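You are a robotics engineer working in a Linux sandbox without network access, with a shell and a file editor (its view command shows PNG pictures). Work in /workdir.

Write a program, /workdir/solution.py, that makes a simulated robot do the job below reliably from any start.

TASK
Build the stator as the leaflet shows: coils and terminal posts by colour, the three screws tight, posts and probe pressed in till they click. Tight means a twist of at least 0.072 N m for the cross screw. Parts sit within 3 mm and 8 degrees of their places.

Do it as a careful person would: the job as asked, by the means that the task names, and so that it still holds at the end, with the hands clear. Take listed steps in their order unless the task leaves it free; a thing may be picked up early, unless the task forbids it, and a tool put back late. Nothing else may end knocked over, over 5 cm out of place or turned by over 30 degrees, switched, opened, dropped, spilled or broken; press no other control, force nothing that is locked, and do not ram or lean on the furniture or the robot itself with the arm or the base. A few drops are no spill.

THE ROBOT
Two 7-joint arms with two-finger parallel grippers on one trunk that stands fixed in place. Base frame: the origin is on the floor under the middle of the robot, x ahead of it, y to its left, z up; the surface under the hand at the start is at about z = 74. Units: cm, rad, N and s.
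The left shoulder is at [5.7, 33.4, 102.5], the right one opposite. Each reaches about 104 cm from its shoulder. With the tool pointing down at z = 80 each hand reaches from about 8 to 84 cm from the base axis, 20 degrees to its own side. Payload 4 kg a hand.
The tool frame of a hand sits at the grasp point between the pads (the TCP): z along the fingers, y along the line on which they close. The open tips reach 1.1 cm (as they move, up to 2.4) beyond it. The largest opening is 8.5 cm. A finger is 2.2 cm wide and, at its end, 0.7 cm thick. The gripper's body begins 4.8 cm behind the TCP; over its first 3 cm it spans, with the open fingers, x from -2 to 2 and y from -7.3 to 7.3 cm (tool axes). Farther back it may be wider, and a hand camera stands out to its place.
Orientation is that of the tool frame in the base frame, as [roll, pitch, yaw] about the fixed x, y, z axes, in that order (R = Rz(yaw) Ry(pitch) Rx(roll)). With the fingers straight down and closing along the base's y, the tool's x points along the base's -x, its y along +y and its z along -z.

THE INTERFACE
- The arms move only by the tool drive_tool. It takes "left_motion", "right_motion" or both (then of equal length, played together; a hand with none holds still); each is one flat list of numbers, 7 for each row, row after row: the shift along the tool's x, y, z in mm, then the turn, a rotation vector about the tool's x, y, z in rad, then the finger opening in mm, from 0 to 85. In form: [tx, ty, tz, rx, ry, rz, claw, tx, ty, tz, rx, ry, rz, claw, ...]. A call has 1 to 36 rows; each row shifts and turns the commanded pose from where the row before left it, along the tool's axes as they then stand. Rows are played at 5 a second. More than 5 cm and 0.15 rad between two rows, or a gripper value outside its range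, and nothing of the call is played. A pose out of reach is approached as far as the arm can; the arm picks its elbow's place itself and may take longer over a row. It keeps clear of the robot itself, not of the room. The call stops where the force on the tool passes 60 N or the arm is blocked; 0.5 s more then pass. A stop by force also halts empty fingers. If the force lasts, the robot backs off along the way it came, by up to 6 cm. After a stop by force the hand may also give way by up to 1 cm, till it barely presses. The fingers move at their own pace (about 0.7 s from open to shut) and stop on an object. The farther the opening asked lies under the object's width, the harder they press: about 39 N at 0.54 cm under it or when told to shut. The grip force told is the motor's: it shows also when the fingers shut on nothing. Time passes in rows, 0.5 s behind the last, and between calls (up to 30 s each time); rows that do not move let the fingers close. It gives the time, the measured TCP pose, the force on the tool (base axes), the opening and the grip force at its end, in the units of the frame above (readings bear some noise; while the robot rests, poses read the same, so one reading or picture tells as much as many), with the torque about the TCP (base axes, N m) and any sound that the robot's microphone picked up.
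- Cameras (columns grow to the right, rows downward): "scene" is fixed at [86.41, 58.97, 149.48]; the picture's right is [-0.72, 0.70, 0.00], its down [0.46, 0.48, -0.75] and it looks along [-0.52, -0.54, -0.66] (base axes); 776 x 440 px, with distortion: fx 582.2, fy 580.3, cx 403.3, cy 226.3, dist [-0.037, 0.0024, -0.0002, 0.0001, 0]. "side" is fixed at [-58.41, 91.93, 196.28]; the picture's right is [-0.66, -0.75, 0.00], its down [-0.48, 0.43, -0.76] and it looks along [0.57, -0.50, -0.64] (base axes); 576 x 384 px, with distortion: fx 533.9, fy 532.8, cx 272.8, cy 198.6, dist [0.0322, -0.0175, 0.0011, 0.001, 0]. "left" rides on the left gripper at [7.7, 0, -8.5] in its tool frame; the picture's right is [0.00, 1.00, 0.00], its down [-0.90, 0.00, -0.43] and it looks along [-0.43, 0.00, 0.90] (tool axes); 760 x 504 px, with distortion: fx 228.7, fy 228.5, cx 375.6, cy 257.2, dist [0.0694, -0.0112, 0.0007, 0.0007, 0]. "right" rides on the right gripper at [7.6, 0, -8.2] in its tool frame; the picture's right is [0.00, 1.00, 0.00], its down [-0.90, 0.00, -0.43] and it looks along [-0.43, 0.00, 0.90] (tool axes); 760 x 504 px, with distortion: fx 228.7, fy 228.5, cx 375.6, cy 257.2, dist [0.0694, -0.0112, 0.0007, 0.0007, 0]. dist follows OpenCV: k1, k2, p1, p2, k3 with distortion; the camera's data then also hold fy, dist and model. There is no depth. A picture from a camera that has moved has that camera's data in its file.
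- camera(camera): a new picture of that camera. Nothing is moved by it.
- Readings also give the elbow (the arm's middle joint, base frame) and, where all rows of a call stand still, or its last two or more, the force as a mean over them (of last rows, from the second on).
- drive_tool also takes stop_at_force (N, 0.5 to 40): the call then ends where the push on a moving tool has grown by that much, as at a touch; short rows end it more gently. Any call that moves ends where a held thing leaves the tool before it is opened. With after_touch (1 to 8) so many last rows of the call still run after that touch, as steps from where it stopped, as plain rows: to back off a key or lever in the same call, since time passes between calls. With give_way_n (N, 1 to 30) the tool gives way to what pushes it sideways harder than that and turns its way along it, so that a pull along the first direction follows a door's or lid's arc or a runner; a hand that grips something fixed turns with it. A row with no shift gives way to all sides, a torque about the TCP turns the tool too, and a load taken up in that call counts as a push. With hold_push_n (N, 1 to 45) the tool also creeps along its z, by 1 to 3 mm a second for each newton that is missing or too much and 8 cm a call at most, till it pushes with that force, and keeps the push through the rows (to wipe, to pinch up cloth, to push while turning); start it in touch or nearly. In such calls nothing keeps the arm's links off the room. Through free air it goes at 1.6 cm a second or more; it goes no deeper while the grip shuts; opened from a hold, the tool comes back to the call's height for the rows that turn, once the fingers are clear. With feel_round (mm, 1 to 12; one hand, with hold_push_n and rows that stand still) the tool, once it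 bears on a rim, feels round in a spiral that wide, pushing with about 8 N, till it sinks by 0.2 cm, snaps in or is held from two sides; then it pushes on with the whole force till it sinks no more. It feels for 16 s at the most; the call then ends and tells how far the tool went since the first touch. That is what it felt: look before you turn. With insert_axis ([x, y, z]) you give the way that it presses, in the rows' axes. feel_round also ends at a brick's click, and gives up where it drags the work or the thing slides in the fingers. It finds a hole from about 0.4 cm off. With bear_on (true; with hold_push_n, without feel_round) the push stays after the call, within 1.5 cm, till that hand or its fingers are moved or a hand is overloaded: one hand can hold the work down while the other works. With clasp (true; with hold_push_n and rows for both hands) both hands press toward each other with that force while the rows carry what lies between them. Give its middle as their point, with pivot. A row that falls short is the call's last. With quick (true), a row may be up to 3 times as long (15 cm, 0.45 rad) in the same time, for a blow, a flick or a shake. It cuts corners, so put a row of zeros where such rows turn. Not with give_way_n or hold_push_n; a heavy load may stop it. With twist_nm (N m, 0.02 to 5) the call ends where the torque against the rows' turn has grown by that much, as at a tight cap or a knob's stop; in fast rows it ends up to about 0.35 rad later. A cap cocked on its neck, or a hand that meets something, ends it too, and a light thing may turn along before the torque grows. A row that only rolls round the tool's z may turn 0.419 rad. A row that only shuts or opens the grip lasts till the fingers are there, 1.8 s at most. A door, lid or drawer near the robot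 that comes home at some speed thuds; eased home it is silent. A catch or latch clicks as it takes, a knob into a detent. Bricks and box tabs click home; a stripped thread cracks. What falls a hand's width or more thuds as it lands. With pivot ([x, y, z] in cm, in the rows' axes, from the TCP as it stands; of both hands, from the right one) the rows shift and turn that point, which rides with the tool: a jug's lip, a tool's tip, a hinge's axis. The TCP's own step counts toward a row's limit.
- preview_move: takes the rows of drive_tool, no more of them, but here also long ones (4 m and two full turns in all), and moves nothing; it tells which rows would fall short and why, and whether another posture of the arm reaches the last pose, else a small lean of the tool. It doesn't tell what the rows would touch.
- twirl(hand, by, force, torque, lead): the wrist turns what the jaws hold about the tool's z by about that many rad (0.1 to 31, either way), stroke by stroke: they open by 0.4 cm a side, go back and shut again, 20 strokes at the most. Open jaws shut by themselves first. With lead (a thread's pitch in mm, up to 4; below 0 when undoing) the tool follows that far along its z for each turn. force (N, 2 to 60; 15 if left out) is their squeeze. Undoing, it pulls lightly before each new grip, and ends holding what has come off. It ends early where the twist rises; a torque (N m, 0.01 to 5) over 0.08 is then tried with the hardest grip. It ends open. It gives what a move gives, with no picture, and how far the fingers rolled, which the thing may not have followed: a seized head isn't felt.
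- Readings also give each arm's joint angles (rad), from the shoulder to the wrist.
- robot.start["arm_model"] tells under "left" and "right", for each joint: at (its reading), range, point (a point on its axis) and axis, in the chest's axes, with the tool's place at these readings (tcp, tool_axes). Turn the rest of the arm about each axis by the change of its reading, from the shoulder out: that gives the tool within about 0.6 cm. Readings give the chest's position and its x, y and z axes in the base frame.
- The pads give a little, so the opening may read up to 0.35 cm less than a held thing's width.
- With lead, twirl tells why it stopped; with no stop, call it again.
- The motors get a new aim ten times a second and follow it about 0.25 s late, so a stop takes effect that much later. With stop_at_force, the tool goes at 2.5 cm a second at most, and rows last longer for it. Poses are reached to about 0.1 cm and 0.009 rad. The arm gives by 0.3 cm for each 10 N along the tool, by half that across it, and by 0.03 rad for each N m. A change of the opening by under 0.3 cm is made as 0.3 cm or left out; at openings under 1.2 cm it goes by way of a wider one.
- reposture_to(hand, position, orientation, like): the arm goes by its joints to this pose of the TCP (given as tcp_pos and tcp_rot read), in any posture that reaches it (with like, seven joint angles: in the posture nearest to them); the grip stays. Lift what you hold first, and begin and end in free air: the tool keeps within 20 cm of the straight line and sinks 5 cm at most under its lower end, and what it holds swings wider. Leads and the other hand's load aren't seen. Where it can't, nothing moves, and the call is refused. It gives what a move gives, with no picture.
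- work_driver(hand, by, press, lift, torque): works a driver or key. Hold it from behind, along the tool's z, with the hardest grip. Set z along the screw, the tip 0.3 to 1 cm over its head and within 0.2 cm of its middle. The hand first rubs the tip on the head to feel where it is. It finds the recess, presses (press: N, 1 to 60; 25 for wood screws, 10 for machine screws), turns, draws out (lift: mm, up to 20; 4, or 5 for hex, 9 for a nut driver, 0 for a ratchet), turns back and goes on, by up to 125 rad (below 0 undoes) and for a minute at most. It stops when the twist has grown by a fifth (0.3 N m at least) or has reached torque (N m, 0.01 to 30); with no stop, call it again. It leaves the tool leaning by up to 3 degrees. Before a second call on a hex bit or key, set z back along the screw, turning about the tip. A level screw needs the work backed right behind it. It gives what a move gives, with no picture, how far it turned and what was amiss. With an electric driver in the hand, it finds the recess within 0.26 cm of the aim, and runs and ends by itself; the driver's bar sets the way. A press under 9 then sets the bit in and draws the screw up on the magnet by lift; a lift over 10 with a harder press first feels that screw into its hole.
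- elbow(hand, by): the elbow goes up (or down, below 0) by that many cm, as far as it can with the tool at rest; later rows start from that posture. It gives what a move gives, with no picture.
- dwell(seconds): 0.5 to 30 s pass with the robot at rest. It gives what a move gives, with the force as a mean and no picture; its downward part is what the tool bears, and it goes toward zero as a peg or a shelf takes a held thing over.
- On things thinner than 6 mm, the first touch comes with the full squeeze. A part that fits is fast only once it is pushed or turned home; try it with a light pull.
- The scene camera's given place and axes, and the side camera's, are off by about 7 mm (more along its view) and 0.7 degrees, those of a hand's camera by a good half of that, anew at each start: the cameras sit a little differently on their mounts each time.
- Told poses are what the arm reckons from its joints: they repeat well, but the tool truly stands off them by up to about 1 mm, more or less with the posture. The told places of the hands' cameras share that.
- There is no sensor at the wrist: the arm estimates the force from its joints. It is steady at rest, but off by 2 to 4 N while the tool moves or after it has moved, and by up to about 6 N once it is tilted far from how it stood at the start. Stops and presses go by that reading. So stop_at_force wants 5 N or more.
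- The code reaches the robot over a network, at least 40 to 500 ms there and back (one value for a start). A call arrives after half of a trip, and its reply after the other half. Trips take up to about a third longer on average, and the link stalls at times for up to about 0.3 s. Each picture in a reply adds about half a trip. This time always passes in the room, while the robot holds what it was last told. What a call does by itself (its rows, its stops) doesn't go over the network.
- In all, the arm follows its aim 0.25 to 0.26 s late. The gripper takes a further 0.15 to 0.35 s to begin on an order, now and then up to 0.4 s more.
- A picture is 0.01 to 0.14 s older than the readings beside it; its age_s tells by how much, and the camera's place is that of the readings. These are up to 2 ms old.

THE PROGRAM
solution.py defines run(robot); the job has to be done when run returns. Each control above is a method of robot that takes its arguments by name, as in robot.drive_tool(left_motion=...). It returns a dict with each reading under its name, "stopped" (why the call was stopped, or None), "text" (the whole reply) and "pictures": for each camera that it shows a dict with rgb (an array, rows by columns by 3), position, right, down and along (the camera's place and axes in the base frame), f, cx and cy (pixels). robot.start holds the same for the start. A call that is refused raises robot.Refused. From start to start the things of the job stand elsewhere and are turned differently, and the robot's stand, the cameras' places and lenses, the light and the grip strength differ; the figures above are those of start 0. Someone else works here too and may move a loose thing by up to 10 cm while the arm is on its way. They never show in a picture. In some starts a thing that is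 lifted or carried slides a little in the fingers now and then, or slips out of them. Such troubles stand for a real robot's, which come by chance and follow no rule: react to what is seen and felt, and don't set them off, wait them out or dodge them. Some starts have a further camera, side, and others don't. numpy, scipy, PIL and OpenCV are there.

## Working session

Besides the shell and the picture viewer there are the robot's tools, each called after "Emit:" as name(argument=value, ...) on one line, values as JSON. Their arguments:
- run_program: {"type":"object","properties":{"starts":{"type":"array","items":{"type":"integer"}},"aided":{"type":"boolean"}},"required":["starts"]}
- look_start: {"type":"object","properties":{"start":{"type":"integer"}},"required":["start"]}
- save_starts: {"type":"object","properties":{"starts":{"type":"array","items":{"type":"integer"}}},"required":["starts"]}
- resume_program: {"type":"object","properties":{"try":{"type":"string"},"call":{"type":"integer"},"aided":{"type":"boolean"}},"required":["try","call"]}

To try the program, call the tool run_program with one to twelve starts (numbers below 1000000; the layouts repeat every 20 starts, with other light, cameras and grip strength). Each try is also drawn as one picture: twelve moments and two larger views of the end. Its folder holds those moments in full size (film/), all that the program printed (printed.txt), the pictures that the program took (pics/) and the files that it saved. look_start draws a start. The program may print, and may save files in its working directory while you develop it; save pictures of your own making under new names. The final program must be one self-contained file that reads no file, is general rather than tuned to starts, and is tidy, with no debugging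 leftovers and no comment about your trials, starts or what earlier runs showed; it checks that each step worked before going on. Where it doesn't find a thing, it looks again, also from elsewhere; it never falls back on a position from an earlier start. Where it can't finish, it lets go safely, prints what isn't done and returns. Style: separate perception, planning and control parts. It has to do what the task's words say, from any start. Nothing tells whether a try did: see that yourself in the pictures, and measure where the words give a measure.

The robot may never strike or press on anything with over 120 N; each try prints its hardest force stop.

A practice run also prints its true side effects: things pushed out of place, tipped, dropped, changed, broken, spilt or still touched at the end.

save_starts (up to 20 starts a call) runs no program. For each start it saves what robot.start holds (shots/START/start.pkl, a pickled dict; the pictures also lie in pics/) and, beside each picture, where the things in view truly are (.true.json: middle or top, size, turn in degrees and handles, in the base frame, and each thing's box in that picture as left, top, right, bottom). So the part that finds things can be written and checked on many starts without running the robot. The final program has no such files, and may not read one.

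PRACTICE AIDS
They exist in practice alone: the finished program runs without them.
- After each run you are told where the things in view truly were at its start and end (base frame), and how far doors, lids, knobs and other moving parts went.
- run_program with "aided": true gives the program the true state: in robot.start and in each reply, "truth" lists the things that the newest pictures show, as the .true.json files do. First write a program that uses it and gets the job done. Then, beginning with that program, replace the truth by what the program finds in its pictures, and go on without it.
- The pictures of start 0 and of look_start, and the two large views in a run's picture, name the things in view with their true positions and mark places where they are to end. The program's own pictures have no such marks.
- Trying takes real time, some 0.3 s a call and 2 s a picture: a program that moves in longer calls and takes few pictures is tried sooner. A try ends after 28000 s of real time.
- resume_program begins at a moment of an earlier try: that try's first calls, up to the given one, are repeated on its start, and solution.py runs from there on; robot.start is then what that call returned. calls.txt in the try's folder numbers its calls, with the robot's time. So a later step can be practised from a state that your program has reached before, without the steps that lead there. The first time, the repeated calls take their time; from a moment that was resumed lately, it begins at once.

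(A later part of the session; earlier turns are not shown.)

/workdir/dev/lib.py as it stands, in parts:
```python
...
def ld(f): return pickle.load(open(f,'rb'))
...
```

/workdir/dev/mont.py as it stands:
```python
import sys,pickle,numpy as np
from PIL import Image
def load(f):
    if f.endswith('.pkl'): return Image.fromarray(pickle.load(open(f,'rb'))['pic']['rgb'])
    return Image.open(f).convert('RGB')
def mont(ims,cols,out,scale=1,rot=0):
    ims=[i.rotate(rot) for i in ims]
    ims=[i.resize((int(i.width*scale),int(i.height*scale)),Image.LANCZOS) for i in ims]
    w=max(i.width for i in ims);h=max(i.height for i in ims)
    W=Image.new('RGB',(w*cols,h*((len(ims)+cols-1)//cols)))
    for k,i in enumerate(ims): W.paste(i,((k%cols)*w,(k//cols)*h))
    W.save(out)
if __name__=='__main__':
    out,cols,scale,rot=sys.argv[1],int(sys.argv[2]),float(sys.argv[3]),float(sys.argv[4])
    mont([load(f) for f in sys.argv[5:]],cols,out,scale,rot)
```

Emit:
run_program(starts=[0,1,2,5,6,7,14,16,18,19], aided=true)

```text
start 0: the program ran to its end; ended at 645 s after 341 calls; force stops 0; side effects: none; picture: runs/035_start0/film.png
truly, at the start (base frame, cm): stator housing middle [41.1, 1.2, 77.3], turned -26.0 degrees; red stator coil middle [33.6, 17.3, 77.1], turned 15.0 degrees; yellow stator coil middle [57.7, 25.6, 77.1], turned -81.0 degrees; blue stator coil middle [33.5, 44.4, 77.1], turned 132.0 degrees; red stator coil middle [48.4, 30.8, 77.1], turned 9.0 degrees; yellow stator coil middle [42.5, 20.5, 77.1], turned -7.0 degrees; blue stator coil middle [33.8, 27.3, 77.1], turned 22.0 degrees; connection ring middle [32.1, -24.6, 74.9], turned -97.0 degrees; cross screw middle [39.9, -12.3, 74.3], turned 153.0 degrees; cross screw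 middle [61.2, -3.8, 74.3], turned -24.0 degrees; cross screw middle [59.2, -7.5, 74.4], turned 104.0 degrees; red terminal post middle [53.0, -31.6, 76.1], turned -90.0 degrees; yellow terminal post middle [53.0, -35.2, 76.1], turned -90.0 degrees; blue terminal post middle [56.1, -16.5, 74.7], turned 87.0 degrees; temperature probe middle [57.9, -25.8, 74.7], turned 16.0 degrees; leaflet middle [77.1, -10.8, 87.3], turned -82.0 degrees
truly, at the end (base frame, cm): stator housing middle [41.1, 1.2, 77.3], turned -26.0 degrees; red stator coil middle [38.2, 2.6, 78.4], turned 152.0 degrees; yellow stator coil middle [38.4, -0.6, 78.4], turned -146.0 degrees; blue stator coil middle [40.9, 4.5, 78.4], turned 94.0 degrees; red stator coil middle [44.0, -0.2, 78.4], turned -25.0 degrees; yellow stator coil middle [43.7, 3.1, 78.4], turned 33.0 degrees; blue stator coil middle [41.3, -2.1, 78.4], turned -87.0 degrees; connection ring middle [40.7, 0.4, 81.5], turned -26.0 degrees; cross screw middle [46.3, 2.0, 81.6], turned -101.0 degrees; cross screw middle [35.7, -5.4, 74.3], turned 75.0 degrees; cross screw middle [38.1, 6.6, 81.2], turned -102.0 degrees; red terminal post middle [53.0, -31.6, 76.1], turned -90.0 degrees; yellow terminal post middle [53.0, -35.2, 76.1], turned -90.0 degrees; blue terminal post middle [56.1, -16.5, 74.7], turned 87.0 degrees; temperature probe middle [57.9, -25.8, 74.7], turned 16.0 degrees; cross screwdriver middle [35.6, -41.2, 75.5], turned -16.0 degrees
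screw 3: the screw has got away
screw 3: no hand can get at the screw
screw 3: the screw couldn't be gripped
screw 3: no hand can get at the screw
screw 3: no hand can get at the screw
screw 3: no hand can get at the screw
screw 3: no hand can get at the screw
screw 3: no hand can get at the screw
Not done: screw 3, tightening screw 1, tightening screw 2, tightening screw 3, putting the screwdriver back, blue post, red post, yellow post, probe

start 1: the program ran to its end; ended at 2549 s after 835 calls; force stops 0; side effects: none; picture: runs/035_start1/film.png
truly, at the start (base frame, cm): stator housing middle [57.5, 10.5, 77.3], turned 82.0 degrees; red stator coil middle [37.7, 19.1, 77.1], turned 167.0 degrees; yellow stator coil middle [67.7, 33.3, 77.1], turned -82.0 degrees; blue stator coil middle [39.4, 36.8, 77.1], turned 17.0 degrees; red stator coil middle [65.8, 40.9, 77.1], turned 110.0 degrees; yellow stator coil middle [56.0, 25.1, 77.1], turned -18.0 degrees; blue stator coil middle [51.1, 31.7, 77.1], turned 61.0 degrees; connection ring middle [41.8, -8.2, 74.9], turned 16.0 degrees; cross screw middle [57.1, -10.6, 74.4], turned -111.0 degrees; cross screw middle [57.5, -17.2, 74.3], turned -54.0 degrees; cross screw middle [69.6, -24.9, 74.3], turned 50.0 degrees; red terminal post middle [63.0, -30.2, 76.1], turned -139.0 degrees; yellow terminal post middle [75.5, -25.0, 74.7], turned 152.0 degrees; blue terminal post middle [68.0, -31.6, 74.7], turned 118.0 degrees; temperature probe middle [55.2, -36.3, 74.7], turned 60.0 degrees; cross screwdriver middle [47.8, -27.3, 75.5], turned -1.0 degrees
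truly, at the end (base frame, cm): stator housing middle [57.5, 10.5, 77.3], turned 82.0 degrees; red stator coil middle [57.1, 7.2, 78.4], turned -97.0 degrees; yellow stator coil middle [60.0, 8.5, 78.4], turned -38.0 degrees; blue stator coil middle [54.5, 9.2, 78.4], turned -159.0 degrees; red stator coil middle [58.0, 13.7, 78.4], turned 83.0 degrees; yellow stator coil middle [54.9, 12.4, 78.4], turned 142.0 degrees; blue stator coil middle [60.5, 11.7, 78.4], turned 21.0 degrees; connection ring middle [58.4, 10.3, 81.5], turned 83.0 degrees; cross screw middle [54.7, 15.9, 80.7], turned -71.0 degrees; cross screw middle [63.5, 9.7, 80.7], turned -65.0 degrees; cross screw middle [53.3, 6.0, 80.7], turned 69.0 degrees; red terminal post middle [59.2, 6.4, 83.2], turned -100.0 degrees; yellow terminal post middle [60.2, 13.9, 83.2], turned -146.0 degrees; blue terminal post middle [53.1, 11.0, 83.2], turned -65.0 degrees; temperature probe middle [58.3, 16.7, 79.8], turned -10.0 degrees; cross screwdriver middle [47.1, -27.2, 75.5], turned -3.0 degrees
screw 2: the handover failed
tightening screw 1: the screw doesn't get tight
tightening screw 3: the screwdriver's tip can't be made out
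The stator is built.

start 2: the program ran to its end; ended at 3459 s after 1042 calls; force stops 0; side effects: none; picture: runs/035_start2/film.png
truly, at the start (base frame, cm): stator housing middle [58.1, 13.2, 77.3], turned 52.0 degrees; red stator coil middle [34.9, 8.4, 77.1], turned 18.0 degrees; yellow stator coil middle [55.1, 31.2, 77.1], turned 124.0 degrees; blue stator coil middle [33.1, 26.6, 77.1], turned -19.0 degrees; red stator coil middle [50.7, 39.2, 77.1], turned -38.0 degrees; yellow stator coil middle [43.4, 26.2, 77.1], turned 154.0 degrees; blue stator coil middle [32.5, 37.1, 77.1], turned -10.0 degrees; connection ring middle [43.0, -15.0, 74.9], turned 8.0 degrees; cross screw middle [63.8, 0.3, 74.3], turned 172.0 degrees; cross screw middle [52.7, -0.6, 74.3], turned 13.0 degrees; cross screw middle [67.6, -11.4, 74.3], turned 71.0 degrees; red terminal post middle [68.8, -16.9, 74.7], turned -3.0 degrees; yellow terminal post middle [52.9, -14.7, 74.7], turned 159.0 degrees; blue terminal post middle [62.9, -16.7, 74.7], turned 149.0 degrees; temperature probe middle [69.3, -27.8, 74.7], turned -88.0 degrees; cross screwdriver middle [41.0, -30.3, 75.5], turned 19.0 degrees
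truly, at the end (base frame, cm): stator housing middle [58.0, 13.1, 77.3], turned 52.0 degrees; red stator coil middle [60.0, 15.5, 78.4], turned 51.0 degrees; yellow stator coil middle [56.8, 16.0, 78.4], turned 113.0 degrees; blue stator coil middle [61.2, 12.6, 78.4], turned -8.0 degrees; red stator coil middle [56.0, 10.5, 78.4], turned -130.0 degrees; yellow stator coil middle [59.2, 10.0, 78.4], turned -69.0 degrees; blue stator coil middle [54.8, 13.5, 78.4], turned 172.0 degrees; connection ring middle [58.7, 12.5, 81.5], turned 51.0 degrees; cross screw middle [62.8, 9.3, 80.7], turned 89.0 degrees; cross screw middle [52.2, 11.3, 80.7], turned 0.0 degrees; cross screw middle [58.4, 19.2, 80.7], turned -94.0 degrees; red terminal post middle [57.4, 8.7, 83.2], turned -41.0 degrees; yellow terminal post middle [62.1, 14.6, 83.2], turned 122.0 degrees; blue terminal post middle [54.6, 15.8, 83.2], turned -39.0 degrees; temperature probe middle [61.9, 18.0, 79.8], turned 97.0 degrees; cross screwdriver middle [40.6, -30.1, 75.5], turned 19.0 degrees
tightening screw 2: the screw doesn't get tight
tightening screw 2: the screw doesn't get tight
tightening screw 2: the screw doesn't get tight
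yellow post: the yellow post couldn't be gripped
probe: the probe didn't click
probe: the probe has got away
The stator is built.

start 5: the program ran to its end; ended at 2365 s after 759 calls; force stops 0; side effects: st post1 on the floor; picture: runs/035_start5/film.png
truly, at the start (base frame, cm): stator housing middle [56.9, 2.3, 77.3], turned 29.0 degrees; red stator coil middle [57.0, 19.0, 77.1], turned -44.0 degrees; yellow stator coil middle [49.6, 25.1, 77.1], turned -163.0 degrees; blue stator coil middle [48.6, 48.9, 77.1], turned -6.0 degrees; red stator coil middle [55.1, 31.8, 77.1], turned -13.0 degrees; yellow stator coil middle [74.1, 16.4, 77.1], turned 114.0 degrees; blue stator coil middle [51.0, 38.3, 77.1], turned 108.0 degrees; connection ring middle [52.5, -18.8, 74.9], turned 10.0 degrees; cross screw middle [70.1, 3.5, 74.3], turned -8.0 degrees; cross screw middle [70.8, -5.4, 74.3], turned 178.0 degrees; cross screw middle [81.4, -17.2, 74.4], turned 174.0 degrees; red terminal post middle [82.5, -21.8, 74.7], turned 19.0 degrees; yellow terminal post middle [74.5, -26.4, 74.7], turned 104.0 degrees; blue terminal post middle [62.5, -17.6, 74.7], turned 35.0 degrees; temperature probe middle [83.0, -32.3, 74.7], turned -19.0 degrees; cross screwdriver middle [52.2, -34.7, 75.5], turned 1.0 degrees
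truly, at the end (base frame, cm): stator housing middle [56.9, 2.3, 77.3], turned 29.0 degrees; red stator coil middle [54.1, 0.7, 78.4], turned -151.0 degrees; yellow stator coil middle [56.8, -1.0, 78.4], turned -91.0 degrees; blue stator coil middle [59.7, 0.6, 78.4], turned -32.0 degrees; red stator coil middle [59.7, 3.8, 78.4], turned 29.0 degrees; yellow stator coil middle [56.9, 5.6, 78.4], turned 90.0 degrees; blue stator coil middle [54.1, 3.9, 78.4], turned 150.0 degrees; connection ring middle [57.3, 1.6, 81.5], turned 30.0 degrees; cross screw middle [50.8, 2.9, 80.7], turned -167.0 degrees; cross screw middle [59.5, 7.8, 80.7], turned -74.0 degrees; cross screw middle [59.9, -3.0, 80.7], turned -137.0 degrees; red terminal post middle [56.8, -3.9, 0.7], turned -95.0 degrees; yellow terminal post middle [74.5, -26.4, 74.7], turned 104.0 degrees; blue terminal post middle [54.7, 6.1, 83.2], turned -89.0 degrees; temperature probe middle [83.0, -32.3, 74.7], turned -19.0 degrees; cross screwdriver middle [51.2, -34.6, 75.5], turned 1.0 degrees
screw 2: the screw has got away
screw 2: the handover failed
red post: the red post has got away
red post: no red post is to be seen
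Not done: red post, yellow post, probe

start 6: the program ran to its end; ended at 299 s after 156 calls; force stops 0; side effects: none; picture: runs/035_start6/film.png
truly, at the start (base frame, cm): stator housing middle [68.7, 7.7, 77.3], turned -114.0 degrees; red stator coil middle [45.2, 15.4, 77.1], turned -122.0 degrees; yellow stator coil middle [68.7, 31.9, 77.1], turned 3.0 degrees; blue stator coil middle [48.0, 27.1, 77.1], turned -102.0 degrees; red stator coil middle [59.5, 33.2, 77.1], turned 26.0 degrees; yellow stator coil middle [54.2, 23.7, 77.1], turned 89.0 degrees; blue stator coil middle [55.1, 17.6, 77.1], turned 171.0 degrees; connection ring middle [50.4, -12.8, 74.9], turned 39.0 degrees; cross screw middle [71.4, -6.9, 74.3], turned -52.0 degrees; cross screw middle [73.9, -10.0, 74.4], turned 29.0 degrees; cross screw middle [68.0, -19.4, 75.4], turned -90.0 degrees; red terminal post middle [76.5, -27.1, 74.7], turned -163.0 degrees; yellow terminal post middle [83.2, -35.9, 74.7], turned 13.0 degrees; blue terminal post middle [77.3, -13.9, 74.7], turned -3.0 degrees; temperature probe middle [76.9, -32.6, 74.7], turned 25.0 degrees; cross screwdriver middle [53.9, -33.2, 75.5], turned -30.0 degrees
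truly, at the end (base frame, cm): stator housing middle [68.7, 7.7, 77.3], turned -114.0 degrees; red stator coil middle [67.4, 4.8, 78.4], turned -114.0 degrees; yellow stator coil middle [66.9, 10.3, 78.4], turned 126.0 degrees; blue stator coil middle [48.0, 27.1, 77.1], turned -102.0 degrees; red stator coil middle [70.1, 10.6, 78.4], turned 66.0 degrees; yellow stator coil middle [70.7, 5.0, 78.4], turned -54.0 degrees; blue stator coil middle [55.1, 17.6, 77.1], turned 171.0 degrees; connection ring middle [50.4, -12.8, 74.9], turned 39.0 degrees; cross screw middle [71.4, -6.9, 74.3], turned -52.0 degrees; cross screw middle [73.9, -10.0, 74.4], turned 29.0 degrees; red terminal post middle [76.5, -27.1, 74.7], turned -163.0 degrees; yellow terminal post middle [83.2, -35.9, 74.7], turned 13.0 degrees; blue terminal post middle [77.3, -13.9, 74.7], turned -3.0 degrees; temperature probe middle [76.9, -32.6, 74.7], turned 25.0 degrees; cross screwdriver middle [53.9, -33.2, 75.5], turned -30.0 degrees
yellow coil 2: the left arm finds no way
yellow coil 2: no hand can get at the yellow coil
yellow coil 2: no hand can get at the yellow coil
yellow coil 2: no hand can get at the yellow coil
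yellow coil 2: no hand can get at the yellow coil
yellow coil 2: no hand can get at the yellow coil
yellow coil 2: no hand can get at the yellow coil
yellow coil 2: no hand can get at the yellow coil
Not done: yellow coil 2, blue coil 1, blue coil 2, ring, screw 1, screw 2, screw 3, tightening screw 1, tightening screw 2, tightening screw 3, putting the screwdriver back, blue post, red post, yellow post, probe

start 7: the program ran to its end; ended at 986 s after 569 calls; force stops 0; side effects: none; picture: runs/035_start7/film.png
truly, at the start (base frame, cm): stator housing middle [52.0, 8.3, 77.3], turned -110.0 degrees; red stator coil middle [45.4, 24.1, 77.1], turned -95.0 degrees; yellow stator coil middle [54.5, 32.0, 77.1], turned -86.0 degrees; blue stator coil middle [34.2, 39.7, 77.1], turned -45.0 degrees; red stator coil middle [56.0, 38.6, 77.1], turned 12.0 degrees; yellow stator coil middle [58.2, 21.8, 77.1], turned 103.0 degrees; blue stator coil middle [38.6, 31.6, 77.1], turned 120.0 degrees; connection ring middle [42.6, -15.2, 74.9], turned 166.0 degrees; cross screw middle [60.3, -6.2, 74.3], turned -101.0 degrees; cross screw middle [53.0, -9.0, 74.3], turned 144.0 degrees; cross screw middle [61.9, -20.9, 74.3], turned 12.0 degrees; red terminal post middle [54.2, -26.3, 74.7], turned 165.0 degrees; yellow terminal post middle [73.3, -28.6, 74.7], turned -1.0 degrees; blue terminal post middle [67.6, -23.3, 74.7], turned 110.0 degrees; temperature probe middle [70.2, -34.0, 74.7], turned 89.0 degrees; cross screwdriver middle [47.6, -35.4, 75.5], turned -14.0 degrees
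truly, at the end (base frame, cm): 
screw 1: the screw has got away
screw 1: the screw couldn't be gripped
screw 1: the screw has got away
screw 1: the screw couldn't be gripped
screw 3: the screw couldn't be gripped
screw 3: the screw couldn't be gripped
screw 3: the screw couldn't be gripped
screw 3: the screw couldn't be gripped
screw 3: the screw couldn't be gripped
screw 3: the screw couldn't be gripped
screw 3: the screw couldn't be gripped
screw 3: the screw couldn't be gripped
Not done: screw 3, tightening screw 1, tightening screw 2, tightening screw 3, putting the screwdriver back, blue post, red post, yellow post, probe

start 14: the program ran to its end; ended at 2938 s after 1035 calls; force stops 0; side effects: none; picture: runs/035_start14/film.png
truly, at the start (base frame, cm): stator housing middle [35.4, -6.1, 77.3], turned 130.0 degrees; red stator coil middle [29.6, 13.4, 77.1], turned 106.0 degrees; yellow stator coil middle [46.0, 10.5, 77.1], turned 180.0 degrees; blue stator coil middle [40.7, 23.2, 77.1], turned -158.0 degrees; red stator coil middle [48.7, 26.7, 77.1], turned 177.0 degrees; yellow stator coil middle [37.3, 9.0, 77.1], turned 89.0 degrees; blue stator coil middle [34.2, 20.8, 77.1], turned -54.0 degrees; connection ring middle [29.8, -28.0, 74.9], turned -42.0 degrees; cross screw middle [50.9, -6.5, 74.4], turned 14.0 degrees; cross screw middle [55.8, -6.7, 74.3], turned 124.0 degrees; cross screw middle [41.7, -32.0, 74.3], turned -98.0 degrees; red terminal post middle [61.4, -22.3, 74.7], turned 168.0 degrees; yellow terminal post middle [54.0, -37.8, 74.7], turned -179.0 degrees; blue terminal post middle [68.1, -20.0, 74.7], turned -13.0 degrees; temperature probe middle [62.6, -44.1, 74.7], turned -72.0 degrees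; leaflet middle [71.5, 5.2, 87.3], turned -89.0 degrees
truly, at the end (base frame, cm): stator housing middle [35.5, -6.1, 77.3], turned 130.0 degrees; red stator coil middle [37.5, -8.6, 78.4], turned -51.0 degrees; yellow stator coil middle [32.3, -6.7, 78.4], turned -171.0 degrees; blue stator coil middle [36.7, -3.1, 78.4], turned 70.0 degrees; red stator coil middle [33.4, -3.6, 78.4], turned 129.0 degrees; yellow stator coil middle [38.7, -5.5, 78.4], turned 8.0 degrees; blue stator coil middle [34.4, -9.2, 78.4], turned -111.0 degrees; connection ring middle [36.2, -5.5, 81.5], turned 129.0 degrees; cross screw middle [29.6, -4.5, 80.7], turned 63.0 degrees; cross screw middle [36.0, -12.2, 80.7], turned -14.0 degrees; cross screw middle [40.2, -2.2, 80.7], turned -145.0 degrees; red terminal post middle [39.7, -7.6, 83.2], turned -63.0 degrees; yellow terminal post middle [34.8, -1.7, 83.2], turned -113.0 degrees; blue terminal post middle [32.1, -8.9, 83.2], turned 16.0 degrees; temperature probe middle [31.5, -1.2, 79.8], turned -125.0 degrees; cross screwdriver middle [32.2, -44.6, 75.5], turned 5.0 degrees
tightening screw 1: the screw doesn't get tight
tightening screw 3: the screw doesn't get tight
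tightening screw 3: the screw doesn't get tight
tightening screw 3: the screw doesn't get tight
The stator is built.

start 16: the program ran to its end; ended at 1579 s after 569 calls; force stops 0; side effects: none; picture: runs/035_start16/film.png
truly, at the start (base frame, cm): stator housing middle [67.6, -3.0, 77.3], turned -69.0 degrees; red stator coil middle [48.9, 2.6, 77.1], turned 75.0 degrees; yellow stator coil middle [50.0, 26.3, 77.1], turned -164.0 degrees; blue stator coil middle [58.9, 36.0, 77.1], turned 87.0 degrees; red stator coil middle [69.3, 32.6, 77.1], turned -166.0 degrees; yellow stator coil middle [58.5, 13.7, 77.1], turned 46.0 degrees; blue stator coil middle [43.4, 27.4, 77.1], turned -158.0 degrees; connection ring middle [47.7, -20.2, 74.9], turned 168.0 degrees; cross screw middle [53.8, -3.2, 74.3], turned -140.0 degrees; cross screw middle [60.4, -18.1, 74.3], turned -122.0 degrees; cross screw middle [63.0, -25.0, 74.3], turned 115.0 degrees; red terminal post middle [62.0, -32.8, 74.7], turned -160.0 degrees; yellow terminal post middle [57.5, -31.9, 74.7], turned -80.0 degrees; blue terminal post middle [76.8, -29.2, 74.7], turned -160.0 degrees; temperature probe middle [57.7, -25.4, 74.7], turned -180.0 degrees; cross screwdriver middle [50.4, -41.0, 75.5], turned -14.0 degrees
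truly, at the end (base frame, cm): stator housing middle [67.6, -3.0, 77.3], turned -69.0 degrees; red stator coil middle [68.7, -6.0, 78.4], turned -68.0 degrees; yellow stator coil middle [70.8, -3.4, 78.4], turned -9.0 degrees; blue stator coil middle [69.6, -0.4, 78.4], turned 51.0 degrees; red stator coil middle [66.4, -0.1, 78.4], turned 111.0 degrees; yellow stator coil middle [64.4, -2.5, 78.4], turned 171.0 degrees; blue stator coil middle [65.5, -5.6, 78.4], turned -129.0 degrees; connection ring middle [66.7, -3.3, 81.5], turned -68.0 degrees; cross screw middle [71.7, -6.3, 81.6], turned 76.0 degrees; cross screw middle [71.4, -5.6, 82.3], turned -123.0 degrees; cross screw middle [69.0, 2.9, 81.2], turned -155.0 degrees; red terminal post middle [62.0, -32.8, 74.7], turned -160.0 degrees; yellow terminal post middle [57.5, -31.9, 74.7], turned -80.0 degrees; blue terminal post middle [76.8, -29.2, 74.7], turned -160.0 degrees; temperature probe middle [57.7, -25.4, 74.7], turned -180.0 degrees; cross screwdriver middle [50.4, -41.0, 75.5], turned -14.0 degrees
screw 1: the screw has got away
screw 2: the screw couldn't be gripped
screw 3: no screw is to be seen
Not done: screw 3, tightening screw 1, tightening screw 2, tightening screw 3, putting the screwdriver back, blue post, red post, yellow post, probe

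start 18: the program ran to its end; ended at 2586 s after 935 calls; force stops 0; side effects: st driver on the floor; picture: runs/035_start18/film.png
truly, at the start (base frame, cm): stator housing middle [57.5, -9.9, 77.3], turned 175.0 degrees; red stator coil middle [43.2, -4.4, 77.1], turned 62.0 degrees; yellow stator coil middle [67.4, 14.2, 77.1], turned 33.0 degrees; blue stator coil middle [54.9, 28.0, 77.1], turned -65.0 degrees; red stator coil middle [57.5, 19.5, 77.1], turned -134.0 degrees; yellow stator coil middle [63.5, 3.6, 77.1], turned -67.0 degrees; blue stator coil middle [43.0, 5.3, 77.1], turned -28.0 degrees; connection ring middle [38.0, -29.9, 74.9], turned -71.0 degrees; cross screw middle [70.8, -13.9, 74.3], turned -48.0 degrees; cross screw middle [58.1, -32.5, 74.3], turned -112.0 degrees; cross screw middle [69.2, -29.1, 74.3], turned -39.0 degrees; red terminal post middle [73.2, -45.6, 74.7], turned 41.0 degrees; yellow terminal post middle [71.5, -50.6, 74.7], turned -109.0 degrees; blue terminal post middle [57.4, -37.0, 74.7], turned -163.0 degrees; temperature probe middle [67.1, -58.9, 74.7], turned -89.0 degrees; cross screwdriver middle [46.4, -46.2, 75.5], turned -8.0 degrees
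truly, at the end (base frame, cm): stator housing middle [57.7, -10.0, 77.3], turned 174.0 degrees; red stator coil middle [61.0, -10.4, 78.4], turned -5.0 degrees; yellow stator coil middle [59.7, -7.4, 78.4], turned 53.0 degrees; blue stator coil middle [59.0, -13.0, 78.4], turned -66.0 degrees; red stator coil middle [54.5, -9.7, 78.4], turned 176.0 degrees; yellow stator coil middle [55.8, -12.7, 78.4], turned -126.0 degrees; blue stator coil middle [56.4, -7.0, 78.4], turned 114.0 degrees; connection ring middle [57.8, -9.2, 81.5], turned 174.0 degrees; cross screw middle [58.1, -4.4, 82.3], turned -19.0 degrees; cross screw middle [52.4, -13.0, 81.1], turned 158.0 degrees; cross screw middle [62.3, -14.0, 81.2], turned -108.0 degrees; red terminal post middle [73.2, -45.6, 74.7], turned 41.0 degrees; yellow terminal post middle [71.5, -50.6, 74.7], turned -109.0 degrees; blue terminal post middle [57.4, -37.0, 74.7], turned -163.0 degrees; temperature probe middle [67.1, -58.9, 74.7], turned -89.0 degrees
ring: the ring has got away
tightening screw 1: the screw doesn't get tight
tightening screw 1: the screwdriver has got away
tightening screw 1: no screwdriver is to be seen
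Not done: tightening screw 1, tightening screw 2, tightening screw 3, putting the screwdriver back, blue post, red post, yellow post, probe

start 19: the program ran to its end; ended at 1061 s after 506 calls; force stops 0; side effects: none; picture: runs/035_start19/film.png
truly, at the start (base frame, cm): stator housing middle [62.7, 6.9, 77.3], turned -101.0 degrees; red stator coil middle [43.9, 12.2, 77.1], turned -130.0 degrees; yellow stator coil middle [66.0, 23.1, 77.1], turned 44.0 degrees; blue stator coil middle [53.9, 28.6, 77.1], turned 21.0 degrees; red stator coil middle [55.8, 37.8, 77.1], turned -9.0 degrees; yellow stator coil middle [54.0, 18.9, 77.1], turned -105.0 degrees; blue stator coil middle [45.4, 27.6, 77.1], turned 109.0 degrees; connection ring middle [44.0, -17.3, 74.9], turned 69.0 degrees; cross screw middle [52.4, -4.5, 74.3], turned -5.0 degrees; cross screw middle [57.3, -12.2, 74.3], turned -172.0 degrees; cross screw middle [70.6, -11.8, 74.3], turned 72.0 degrees; red terminal post middle [76.0, -15.0, 74.7], turned 173.0 degrees; yellow terminal post middle [81.0, -22.2, 74.7], turned -74.0 degrees; blue terminal post middle [67.8, -20.0, 74.7], turned -87.0 degrees; temperature probe middle [68.3, -36.3, 74.7], turned -51.0 degrees; cross screwdriver middle [45.4, -35.4, 75.5], turned 18.0 degrees
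truly, at the end (base frame, cm): stator housing middle [62.7, 6.9, 77.3], turned -100.0 degrees; red stator coil middle [62.1, 3.8, 78.4], turned -100.0 degrees; yellow stator coil middle [60.2, 9.1, 78.4], turned 139.0 degrees; blue stator coil middle [65.7, 8.1, 78.4], turned 20.0 degrees; red stator coil middle [63.2, 10.2, 78.4], turned 80.0 degrees; yellow stator coil middle [65.2, 4.9, 78.4], turned -39.0 degrees; blue stator coil middle [59.6, 5.9, 78.4], turned -161.0 degrees; connection ring middle [61.8, 7.1, 81.5], turned -101.0 degrees; cross screw middle [67.0, 11.2, 81.2], turned 1.0 degrees; cross screw middle [61.4, -1.5, 75.0], turned -29.0 degrees; cross screw middle [65.2, 1.4, 81.2], turned -66.0 degrees; red terminal post middle [76.0, -15.0, 74.7], turned 173.0 degrees; yellow terminal post middle [81.0, -22.2, 74.7], turned -74.0 degrees; blue terminal post middle [67.8, -20.0, 74.7], turned -87.0 degrees; temperature probe middle [68.3, -36.3, 74.7], turned -51.0 degrees; cross screwdriver middle [45.4, -35.4, 75.5], turned 18.0 degrees
ring: the ring couldn't be gripped
screw 1: the screw has got away
screw 1: the handover failed
screw 1: the screw has got away
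screw 1: the screw has got away
screw 2: no hand can get at the screw
screw 3: no hand can get at the screw
screw 3: no hand can get at the screw
screw 3: no hand can get at the screw
screw 3: no hand can get at the screw
screw 3: no hand can get at the screw
screw 3: no hand can get at the screw
screw 3: no hand can get at the screw
screw 3: no hand can get at the screw
Not done: screw 3, tightening screw 1, tightening screw 2, tightening screw 3, putting the screwdriver back, blue post, red post, yellow post, probe
```

```bash
cd /workdir
grep -n -v "truth\|housing\|CHECKPOINT" runs/035_start0/log.txt | sed -n '/pick screw/,$p' | cut -c1-230 | head -70
```

```text
76:[174 t=347 v36] pick screw right [ 39.93 -12.23  74.45] 0.82 [0.36 0.04 0.42 1.06]
77:[178 t=355 v36]    drive_tool: stopped in row 10 (right hand): the force on the tool changed by as much as was asked | 
78:[179 t=357 v36] gripped True -0.22 0.41 [ 0.1  0.9 -1.8]
79:[185 t=374 v37] in hand screw 0.67 [-0.1  -0.   -0.03] [-0.02 -0.19  0.01]
81:[188 t=380 v37] taker gap 0.92 [ 0.9 -1.1  1.3] [-0.4  3.8 -2.3]
82:[193 t=390 v38] in hand screw 0.53 [-0.37 -0.03  0.2 ] [-0.1  -0.03 -0.1 ]
85:[195 t=394 v38]    drive_tool: stopped in row 11 (left hand): the force on the tool changed by as much as was asked | 
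86:[195 t=394 v38] inserted [-0.   -0.04  0.66] [-0.9 -1.2  1.8]
87:[202 t=404 v38] head at screw -0.55 [ 1.8 -2.2  5.1] 0.7
89:[207 t=415 v39] pick screw right [59.18 -7.44 74.45] 0.73 [0.25 0.   0.42 1.07]
90:[210 t=422 v39]    drive_tool: stopped in row 10 (right hand): the force on the tool changed by as much as was asked | 
91:[211 t=424 v39] gripped True -0.25 0.37 [ 0.7  1.4 -1. ]
92:[213 t=428 v39]    reposture_to REFUSED it found no way there; nothing moved right [ 0.4   1.22 -0.01  1.14 -1.46  1.44 -0.79]
93:[218 t=441 v40] in hand screw 0.0 [ 0. -0.  0.] [-0. -0. -0.]
95:[223 t=448 v40] taker gap 0.88 [ 1.7 -1.   0.6] [ 0.3  4.8 -2.7]
96:[228 t=458 v41] in hand screw 0.48 [-0.06  0.01 -0.03] [0.09 0.2  0.  ]
99:[232 t=465 v41]    drive_tool: stopped in row 14 (left hand): the force on the tool changed by as much as was asked | 
100:[232 t=465 v41] inserted [ 0.11  0.05 -0.06] [ 1.6 -1.6  1.9]
101:[238 t=475 v41]    drive_tool: stopped in row 16 (left hand): the force on the tool changed by as much as was asked | 
102:[238 t=475 v41] head at screw -0.14 [ 0.2 -2.   0.9] 0.71
104:[243 t=485 v42] pick screw right [61.19 -3.68 74.45] 0.71 [0.24 0.15 0.42 1.07]
105:[247 t=494 v42]    drive_tool: stopped in row 11 (right hand): the force on the tool changed by as much as was asked | 
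106:[248 t=495 v42] gripped True -0.23 0.41 [ 0.5  1.7 -1.4]
107:[254 t=508 v43] in hand screw 0.83 [-0.05 -0.   -0.02] [ 0.01 -0.11 -0.  ]
109:[259 t=514 v43] taker gap 0.88 [ 1.  -1.2  0.9] [-1.3  5.5 -2.6]
110:[265 t=526 v44] in hand screw 0.69 [-0.23  0.03  0.64] [13.68  0.02 -0.06]
113:[269 t=532 v44]    drive_tool: stopped in row 12 (left hand): the force on the tool changed by as much as was asked | 
114:[269 t=532 v44] inserted [-0.   -0.07  0.36] [ 2.5 -1.   0.3]
115:[276 t=543 v44] head at screw -0.82 [ 0.5 -0.7  1.7] 0.74
116:[276 t=543 v44] SETBACK screw 3 the screw has got away
117:[279 t=546 v45] searched screw [ 40.   -14.    74.12] [(array([35.26, -5.98, 74.45]), np.float64(0.93))]
118:[286 t=560 v47] pick screw right [35.46 -5.96 74.45] 0.9 [0.23 0.06 0.86 1.06]
119:[288 t=562 v48] SETBACK screw 3 no hand can get at the screw
120:[295 t=578 v50] pick screw right [35.35 -5.93 74.45] 0.85 [0.1  0.03 0.86 1.07]
121:[299 t=586 v50]    drive_tool: stopped in row 8 (right hand): the force on the tool changed by as much as was asked | 
122:[300 t=587 v50] gripped False 0.0 0.0 [-0.5  2.4  5.2]
123:[302 t=590 v50] SETBACK screw 3 the screw couldn't be gripped
124:[309 t=600 v52] pick screw right [36.11 -5.52 74.45] 0.71 [1.02 0.15 0.86 1.08]
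125:[312 t=607 v53] SETBACK screw 3 no hand can get at the screw
126:[318 t=614 v55] SETBACK screw 3 no hand can get at the screw
127:[324 t=622 v57] SETBACK screw 3 no hand can get at the screw
128:[330 t=630 v59] SETBACK screw 3 no hand can get at the screw
129:[336 t=637 v61] SETBACK screw 3 no hand can get at the screw
```

```bash
cd /workdir; for s in 0 1 2 5 7 14 16 18 19; do echo "== $s"; grep -A1 "in hand \(screw \|.* post\|probe\)" runs/035_start$s/log.txt | grep -v "^--" | sed 's/\[[0-9]* t=[0-9]* //; s/in hand //; s/   truth cross screw/ T/; s/   truth .* \(post\|probe\)/ T/; s/tilt/t/' | paste - - | cut -c1-150 | head -14; done
```

```text
== 0
v37] screw 0.67 [-0.1  -0.   -0.03] [-0.02 -0.19  0.01]	v37]  T [-0.06 -0.14  0.12] t 1
v38] screw 0.53 [-0.37 -0.03  0.2 ] [-0.1  -0.03 -0.1 ]	v38]  T [ 0.28 -0.03  0.26] t 1
v40] screw 0.0 [ 0. -0.  0.] [-0. -0. -0.]	v40]  T [-0.02 -0.12  0.07] t 0
v41] screw 0.48 [-0.06  0.01 -0.03] [0.09 0.2  0.  ]	v41]  T [ 0.03  0.02 -0.05] t 0
v43] screw 0.83 [-0.05 -0.   -0.02] [ 0.01 -0.11 -0.  ]	v43]  T [-0.03 -0.09 -0.07] t 1
v44] screw 0.69 [-0.23  0.03  0.64] [13.68  0.02 -0.06]	v44]  T [0.13 0.   0.58] t 1
== 1
v37] screw 0.82 [-0.09 -0.02 -0.06] [-0.29 -3.57  0.05]	v37]  T [ 0.03 -0.03  0.11] t 1
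v38] screw 0.77 [0.09 0.15 0.1 ] [-0.52  1.13  0.01]	v38]  T [-0.21  0.04  0.19] t 2
v40] screw 0.86 [-0.18  0.06  0.28] [-0.26 13.96  0.21]	v40]  T [ 0.28 -0.48 -0.25] t 1
v43] screw 0.57 [-0.08  0.    0.39] [-0.01 -1.43  0.  ]	v43]  T [0.03 0.4  0.1 ] t 1
v44] screw 0.71 [-0.07  0.01 -0.03] [-0.05 -0.2  -0.01]	v44]  T [-0.09 -0.02  0.06] t 0
v46] screw 0.0 [0. 0. 0.] [-0. -0.  0.]	v46]  T [ 0.08 -0.21 -0.06] t 4
v47] screw 0.76 [0.01 0.11 0.29] [9.29 0.77 0.08]	v47]  T [-0.09  0.02  0.26] t 3
v84] blue post 0.59 [-0.04  0.   -0.04] [-0.07 -0.28  0.  ]	v84]  T [-0.03 -0.09 -0.16] t 0
v85] blue post 0.54 [-0.09  0.05  0.41] [-0.58  0.23 -0.  ]	v85]  T [0.05 0.14 0.2 ] t 1
v87] red post 0.61 [-0.02 -0.   -0.  ] [-0.18  0.23 -0.  ]	v87]  T [ 0.08 -0.09 -0.05] t 2
v91] yellow post 0.65 [-0.34 -0.01  0.22] [ 0.16 -0.23  0.  ]	v91]  T [ 0.01 -0.31 -0.39] t 0
v92] yellow post 0.45 [0.25 0.05 0.16] [3.36 0.09 0.03]	v92]  T [-0.26 -0.08 -0.24] t 1
v94] probe 0.88 [ 0.02 -0.01 -0.19] [ 0.82 -3.16 -0.02]	v94]  T [-0.04  0.1  -0.02] t 1
v95] probe 0.83 [0.03 0.19 0.1 ] [ 0.03  1.95 -0.02]	v95]  T [-0.21 -0.01  0.06] t 3
== 2
v38] screw 0.83 [-0.09  0.01  0.4 ] [-0.04 -1.18  0.04]	v38]  T [ 0.28 -0.49  0.01] t 0
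v39] screw 0.64 [-0.08 -0.06  0.05] [-5.38  0.64 -0.05]	v39]  T [0.06 0.05 0.14] t 1
v41] screw 0.81 [-0.16 -0.08  0.14] [-0.57 -2.45  0.24]	v41]  T [0.1  0.23 0.28] t 0
v42] screw 0.69 [-0.13 -0.02 -0.14] [-2.26 -0.11 -0.01]	v42]  T [ 0.17 -0.1   0.17] t 3
v44] screw 0.83 [-0.17  0.04  0.27] [-0.09 -1.93 -0.13]	v44]  T [ 0.27 -0.27  0.22] t 1
v45] screw 0.59 [ 0.26 -0.06  0.2 ] [-8.15  0.54  0.08]	v45]  T [0.09 0.19 0.44] t 3
v101] blue post 0.58 [-0.01  0.01 -0.  ] [-0.1   0.02 -0.  ]	v101]  T [ 0.06 -0.08 -0.02] t 0
v102] blue post 0.41 [-0.01 -0.03  0.  ] [-0.06  0.01 -0.  ]	v102]  T [-0.01  0.02  0.09] t 0
v104] red post 0.75 [-0.03  0.01  0.01] [0.17 0.   0.01]	v104]  T [ 0.   -0.09  0.03] t 0
v105] red post 0.47 [-0.03 -0.03 -0.01] [ 0.02 -0.06  0.01]	v105]  T [-0.05 -0.1   0.  ] t 0
v112] yellow post 0.74 [0.06 0.02 0.04] [0.22 0.22 0.01]	v112]  T [ 0.08 -0.15  0.05] t 0
v113] yellow post 0.49 [-0.03 -0.03  0.  ] [-0.3   0.07 -0.01]	v113]  T [ 0.05 -0.01 -0.01] t 1
v115] probe 0.86 [-0.3  -0.1   0.09] [-0.15  0.64  0.09]	v115]  T [ 0.03 -0.19 -0.17] t 1
v116] probe 0.6 [-0.21 -0.07  0.24] [-19.48   0.53  -0.15]	v116]  T [-0.18 -0.23  0.06] t 1
== 5
v37] screw 0.71 [-0.08 -0.   -0.03] [-0.03 -0.22  0.01]	v37]  T [ 0.01 -0.04  0.08] t 0
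v38] screw 0.74 [-0.02  0.01 -0.01] [ 0.12  0.21 -0.  ]	v38]  T [ 0.05 -0.01  0.1 ] t 0
v43] screw 0.42 [-0.25 -0.04  0.16] [ 0.21  0.6  -0.12]	v43]  T [-0.16 -0.29 -0.19] t 4
v46] screw 0.0 [-0.  0.  0.] [-0.  0.  0.]	v46]  T [-0.02 -0.11 -0.13] t 0
v47] screw 0.85 [ 0.02 -0.03  0.2 ] [4.72 0.17 0.01]	v47]  T [ 0.05 -0.03  0.11] t 0
v50] screw 0.68 [-0.04 -0.01 -0.01] [-0.13 -0.1   0.02]	v50]  T [ 0.1  -0.19  0.12] t 0
v51] screw 0.95 [-0.03  0.03 -0.01] [0.12 0.46 0.02]	v51]  T [-0.   -0.05  0.22] t 1
v63] blue post 0.87 [ 0.    0.02 -0.  ] [0.25 0.11 0.01]	v63]  T [ 0.02 -0.1  -0.  ] t 0
v64] blue post 0.59 [-0.05  0.03 -0.01] [ 0.13 -0.11  0.03]	v64]  T [0.04 0.03 0.14] t 0
v66] red post 0.73 [0.08 0.02 0.02] [ 0.16  0.12 -0.02]	v66]  T [ 0.09 -0.11  0.06] t 0
v67] red post 0.77 [-0.3   0.04  0.36] [ 0.08 -0.19  0.18]	v67]  T [ 0.35 -0.    0.47] t 0
== 7
v56] screw 0.0 [-0. -0.  0.] [-0.  0.  0.]	v56] taker gap 0.87 [-0.6 -0.7  1.8] [ 3.9  1.6 -0.6]
v57] screw 0.74 [-0.18  0.06  0.62] [3.78 0.42 0.  ]	v57] housing [-0.03  0.21 -0.13] [-0.  0.]
v65] screw 0.0 [0. 0. 0.] [-0. -0.  0.]	v65] taker gap 0.87 [ 1.2 -0.3 -0.3] [-1.   1.5  3.2]
v66] screw 0.83 [0.01 0.03 0.01] [ 0.   -0.42 -0.03]	v66] housing [-0.05 -0.14  0.09] [-0.02  0.01]
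v69] screw 0.67 [-0.1  -0.01 -0.04] [-0.22 -0.24  0.05]	v69] taker gap 0.87 [-0.3 -0.3  0.5] [ 3.1  1.3 -1.9]
v70] screw 0.56 [ 0.02 -0.01  0.  ] [-0.08 -0.1   0.  ]	v70] housing [ 0.06  0.09 -0.02] [-0.01  0.  ]
== 14
v40] screw 0.65 [-0.29  0.    0.09] [-0.03  0.76  0.  ]	v40]  T [ 0.13  0.21 -0.18] t 0
v41] screw 0.61 [0.01 0.02 0.  ] [ 0.09 -0.12  0.01]	v41]  T [-0.    0.03 -0.21] t 0
v43] screw 0.86 [ 0.05 -0.02 -0.46] [-0.12 -6.85  0.04]	v43]  T [-0.1  -0.32 -0.18] t 0
v44] screw 0.7 [ 0.06 -0.12  0.06] [-8.36  1.27 -0.06]	v44]  T [-0.04  0.05 -0.06] t 8
v46] screw 0.62 [-0.11  0.01  0.42] [ 0.05 -1.    0.06]	v46]  T [ 0.03 -0.61 -0.07] t 2
v47] screw 0.89 [-0.05 -0.    0.11] [-6.58  0.01 -0.01]	v47]  T [-0.    0.05 -0.03] t 1
v106] blue post 0.85 [-0.06  0.   -0.03] [ 0.26 -0.19  0.  ]	v106]  T [ 0.09 -0.08  0.11] t 0
v107] blue post 0.34 [-0.09  0.01 -0.04] [ 0.04  0.11 -0.  ]	v107]  T [-0.11 -0.08  0.06] t 0
v109] red post 0.81 [-0.01 -0.   -0.02] [ 0.19 -0.13 -0.  ]	v109]  T [ 0.1  -0.    0.09] t 0
v110] red post 0.55 [-0.15  0.01 -0.05] [-0.2   0.02  0.01]	v110]  T [-0.14 -0.05  0.05] t 0
v112] yellow post 0.68 [-0.07 -0.01 -0.27] [ 0.19 -5.88  0.01]	v112]  T [ 0.03  0.21 -0.04] t 0
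v113] yellow post 0.57 [0.03 0.03 0.01] [-0.2   0.35  0.04]	v113]  T [-0.03 -0.13 -0.15] t 3
v115] probe 0.97 [-0.34  0.01  0.11] [-0.1   2.01 -0.  ]	v115]  T [ 0.02 -0.22 -0.29] t 1
v116] probe 0.67 [0.05 0.05 0.01] [ 0.07 -0.7   0.  ]	v116]  T [ 0.09 -0.02 -0.26] t 1
== 16
v42] screw 0.69 [-0.28 -0.04  0.09] [ 0.02 -1.94  0.1 ]	v42]  T [0.08 0.25 0.21] t 1
v43] screw 0.71 [-0.32  0.03  0.04] [-1.42 -0.1   0.13]	v43]  T [ 0.16 -0.07  0.31] t 1
v54] screw 0.75 [-0.11  0.   -0.04] [ 0.08 -0.22 -0.02]	v54]  T [-0.01 -0.16  0.05] t 1
v55] screw 0.8 [0.13 0.12 0.21] [-12.68   1.01   0.25]	v55]  T [-0.09  0.28  0.29] t 0
v59] screw 0.0 [ 0. -0.  0.] [-0. -0.  0.]	v59]  T [ 0.01 -0.04 -0.11] t 0
v60] screw 0.61 [-0.04  0.03 -0.02] [ 0.12  0.33 -0.01]	v60]  T [ 0.05  0.14 -0.05] t 1
== 18
v42] screw 0.75 [-0.02 -0.01 -0.  ] [-0.17 -0.08  0.05]	v42]  T [ 0.   -0.11  0.08] t 0
v43] screw 0.81 [-0.08  0.01 -0.03] [ 0.18  0.13 -0.01]	v43]  T [ 0.06  0.02 -0.11] t 0
v45] screw 0.83 [-0.11  0.    0.1 ] [ 0.04 -3.78 -0.01]	v45]  T [ 0.09 -0.16  0.16] t 0
v46] screw 0.69 [-0.15  0.04 -0.16] [2.09 0.08 0.05]	v46]  T [ 0.03  0.04 -0.08] t 3
v48] screw 0.78 [-0.21 -0.01  0.42] [ 0.14 -1.94  0.05]	v48]  T [ 0.15 -0.47  0.37] t 1
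v49] screw 0.95 [ 0.39 -0.14  0.08] [ 1.98 -0.67  0.39]	v49]  T [-0.19 -0.38  0.48] t 1
== 19
v42] screw 0.72 [ 0.16 -0.05  0.06] [ 0.33 -7.8  -0.13]	v42]  T [-0.05 -0.05  0.28] t 0
v43] screw 0.7 [-0.08 -0.1   0.48] [ 0.09 -0.61 -0.04]	v43]  T [ 0.23 -0.08  0.91] t 1
v50] screw 0.69 [ 0.02 -0.05 -0.23] [ -0.91 -10.17   0.03]	v50] HANDOVER FAILED None 0.0
v53] screw 0.54 [-0.28 -0.04  0.2 ] [ 0.23  1.35 -0.13]	v53] taker gap 0.88 [ 0.6 -3.9  1.7] [ 1.7  2.2 -0.3]
v57] screw 0.82 [-0.34 -0.03  0.27] [ 0.1  -0.05  0.09]	v57] taker gap 0.88 [ 1.4 -3.6  4. ] [ 0.9  1.7 -1.7]
v58] screw 0.69 [-0.33  0.07  0.02] [11.55  0.74  0.12]	v58] housing [0.02 0.04 0.01] [-0.02 -0.  ]
v62] screw 0.65 [-0.11 -0.03  0.42] [ 0.18 -1.91 -0.19]	v62] taker gap 0.88 [ 1.5 -4.   1.1] [-0.1  3.1  0.4]
v63] screw 0.71 [-0.35  0.04  0.22] [2.6  0.29 0.12]	v63] housing [ 0.04  0.05 -0.01] [-0.02 -0.01]
v68] screw 0.48 [-0.18 -0.05  0.03] [ 0.29 -6.31 -0.12]	v68]  T [-0.03 -0.18 -0.2 ] t 1
v69] screw 0.68 [ 0.02  0.06 -0.04] [4.11 0.73 0.02]	v69]  T [-0.1  -0.05 -0.15] t 6
```

```bash
cd /workdir/dev; cat > t23.py <<'E'
from lib import *
def nums(s): return np.array([float(x) for x in s.split()])
for d in sorted(glob.glob(f'/workdir/runs/{int(sys.argv[1]):03d}_*')):
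    L=open(d+'/log.txt').read().splitlines(); out=[]
    for a,b in zip(L,L[1:]):
        m=re.match(r'.* v(\d+)\] in hand (.*?) ([\d.]+) \[(.*?)\] \[(.*?)\]',a); t=re.match(r'.*truth .*\[(.*?)\] tilt (\d+)',b)
        if not(m and t): continue
        tool=ld(f'{d}/v{int(m[1]):03d}.pkl')['hands'][0][0]; R=tool[:3,:3]
        if R[2,2]<-.5 and not ('coil' in m[2] or 'ring' in m[2]): continue
        e=R.T@nums(t[1])+nums(m[4]); out.append((m[1],m[2][-4:],e,int(t[2])))
    for grp in ('coil ring','crew post robe'):
        es=np.array([e for _,k,e,_ in out if k in grp])
        if len(es): print(d[-7:],grp[:4],len(es),'mean',es.mean(0).round(2),'out',[(v,k,e.round(2).tolist(),t) for v,k,e,t in out if k in grp and (np.abs(e-np.median(es,0)).max()>.2 or t>3)])
E
python t23.py 35 | cut -c1-330
```

```text
_start0 coil 7 mean [-0.05  0.12 -0.12] out [('34', 'ring', [-0.56, 0.77, -0.87], 1)]
_start0 crew 3 mean [-0.01  0.01 -0.12] out []
_start1 coil 7 mean [ 0.04 -0.03 -0.15] out [('28', 'coil', [0.1, -0.17, -0.07], 1), ('34', 'ring', [0.76, 0.07, -0.91], 0)]
_start1 crew 7 mean [ 0.04 -0.02 -0.12] out [('46', 'crew', [0.1, 0.01, -0.21], 4)]
start14 coil 10 mean [ 0.37  0.   -0.31] out [('34', 'ring', [0.84, -0.02, -0.81], 0), ('35', 'ring', [0.87, 0.01, -0.82], 0), ('36', 'ring', [0.92, -0.02, -0.82], 0), ('37', 'ring', [0.9, -0.05, -0.84], 1)]
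start14 crew 7 mean [-0.01 -0.   -0.12] out []
start16 coil 10 mean [-0.1  -0.16  0.09] out [('26', 'coil', [0.12, -0.01, 0.49], 1), ('29', 'coil', [-0.04, -0.04, 0.51], 1), ('32', 'coil', [0.03, -0.08, 0.57], 0), ('34', 'coil', [-0.2, -0.11, 0.74], 0), ('38', 'ring', [-0.4, -0.64, -0.74], 0), ('39', 'ring', [-0.4, -0.62, -0.83], 0)]
start16 crew 3 mean [-0.03 -0.01 -0.14] out [('59', 'crew', [0.11, -0.01, -0.02], 0)]
start18 coil 8 mean [ 0.03 -0.12 -0.11] out [('33', 'coil', [0.34, -0.03, -0.24], 1), ('39', 'ring', [-0.47, -0.81, -0.8], 0)]
start18 crew 3 mean [ 0.05 -0.03 -0.11] out []
start19 coil 8 mean [-0.04  0.    0.02] out [('39', 'ring', [-0.87, -0.02, -0.68], 1)]
start19 crew 2 mean [-0.03 -0.   -0.06] out []
_start2 coil 8 mean [ 0.07 -0.21 -0.29] out [('34', 'ring', [0.3, -0.77, -0.9], 0), ('35', 'ring', [0.35, -0.78, -0.97], 0)]
_start2 crew 8 mean [-0.01 -0.   -0.11] out []
_start5 coil 7 mean [-0.02  0.11 -0.27] out [('34', 'ring', [-0.25, 0.78, -0.94], 0)]
_start5 crew 6 mean [ 0.05  0.01 -0.13] out [('43', 'crew', [-0.01, -0.0, -0.14], 4)]
_start6 coil 4 mean [-0.04  0.02 -0.06] out []
_start7 coil 14 mean [-0.02 -0.03 -0.06] out [('32', 'coil', [-0.12, 0.08, 0.19], 0), ('34', 'coil', [-0.29, 0.05, 0.38], 0), ('44', 'coil', [-0.28, 0.04, -0.0], 3), ('47', 'ring', [0.49, -0.74, -1.01], 0)]
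```

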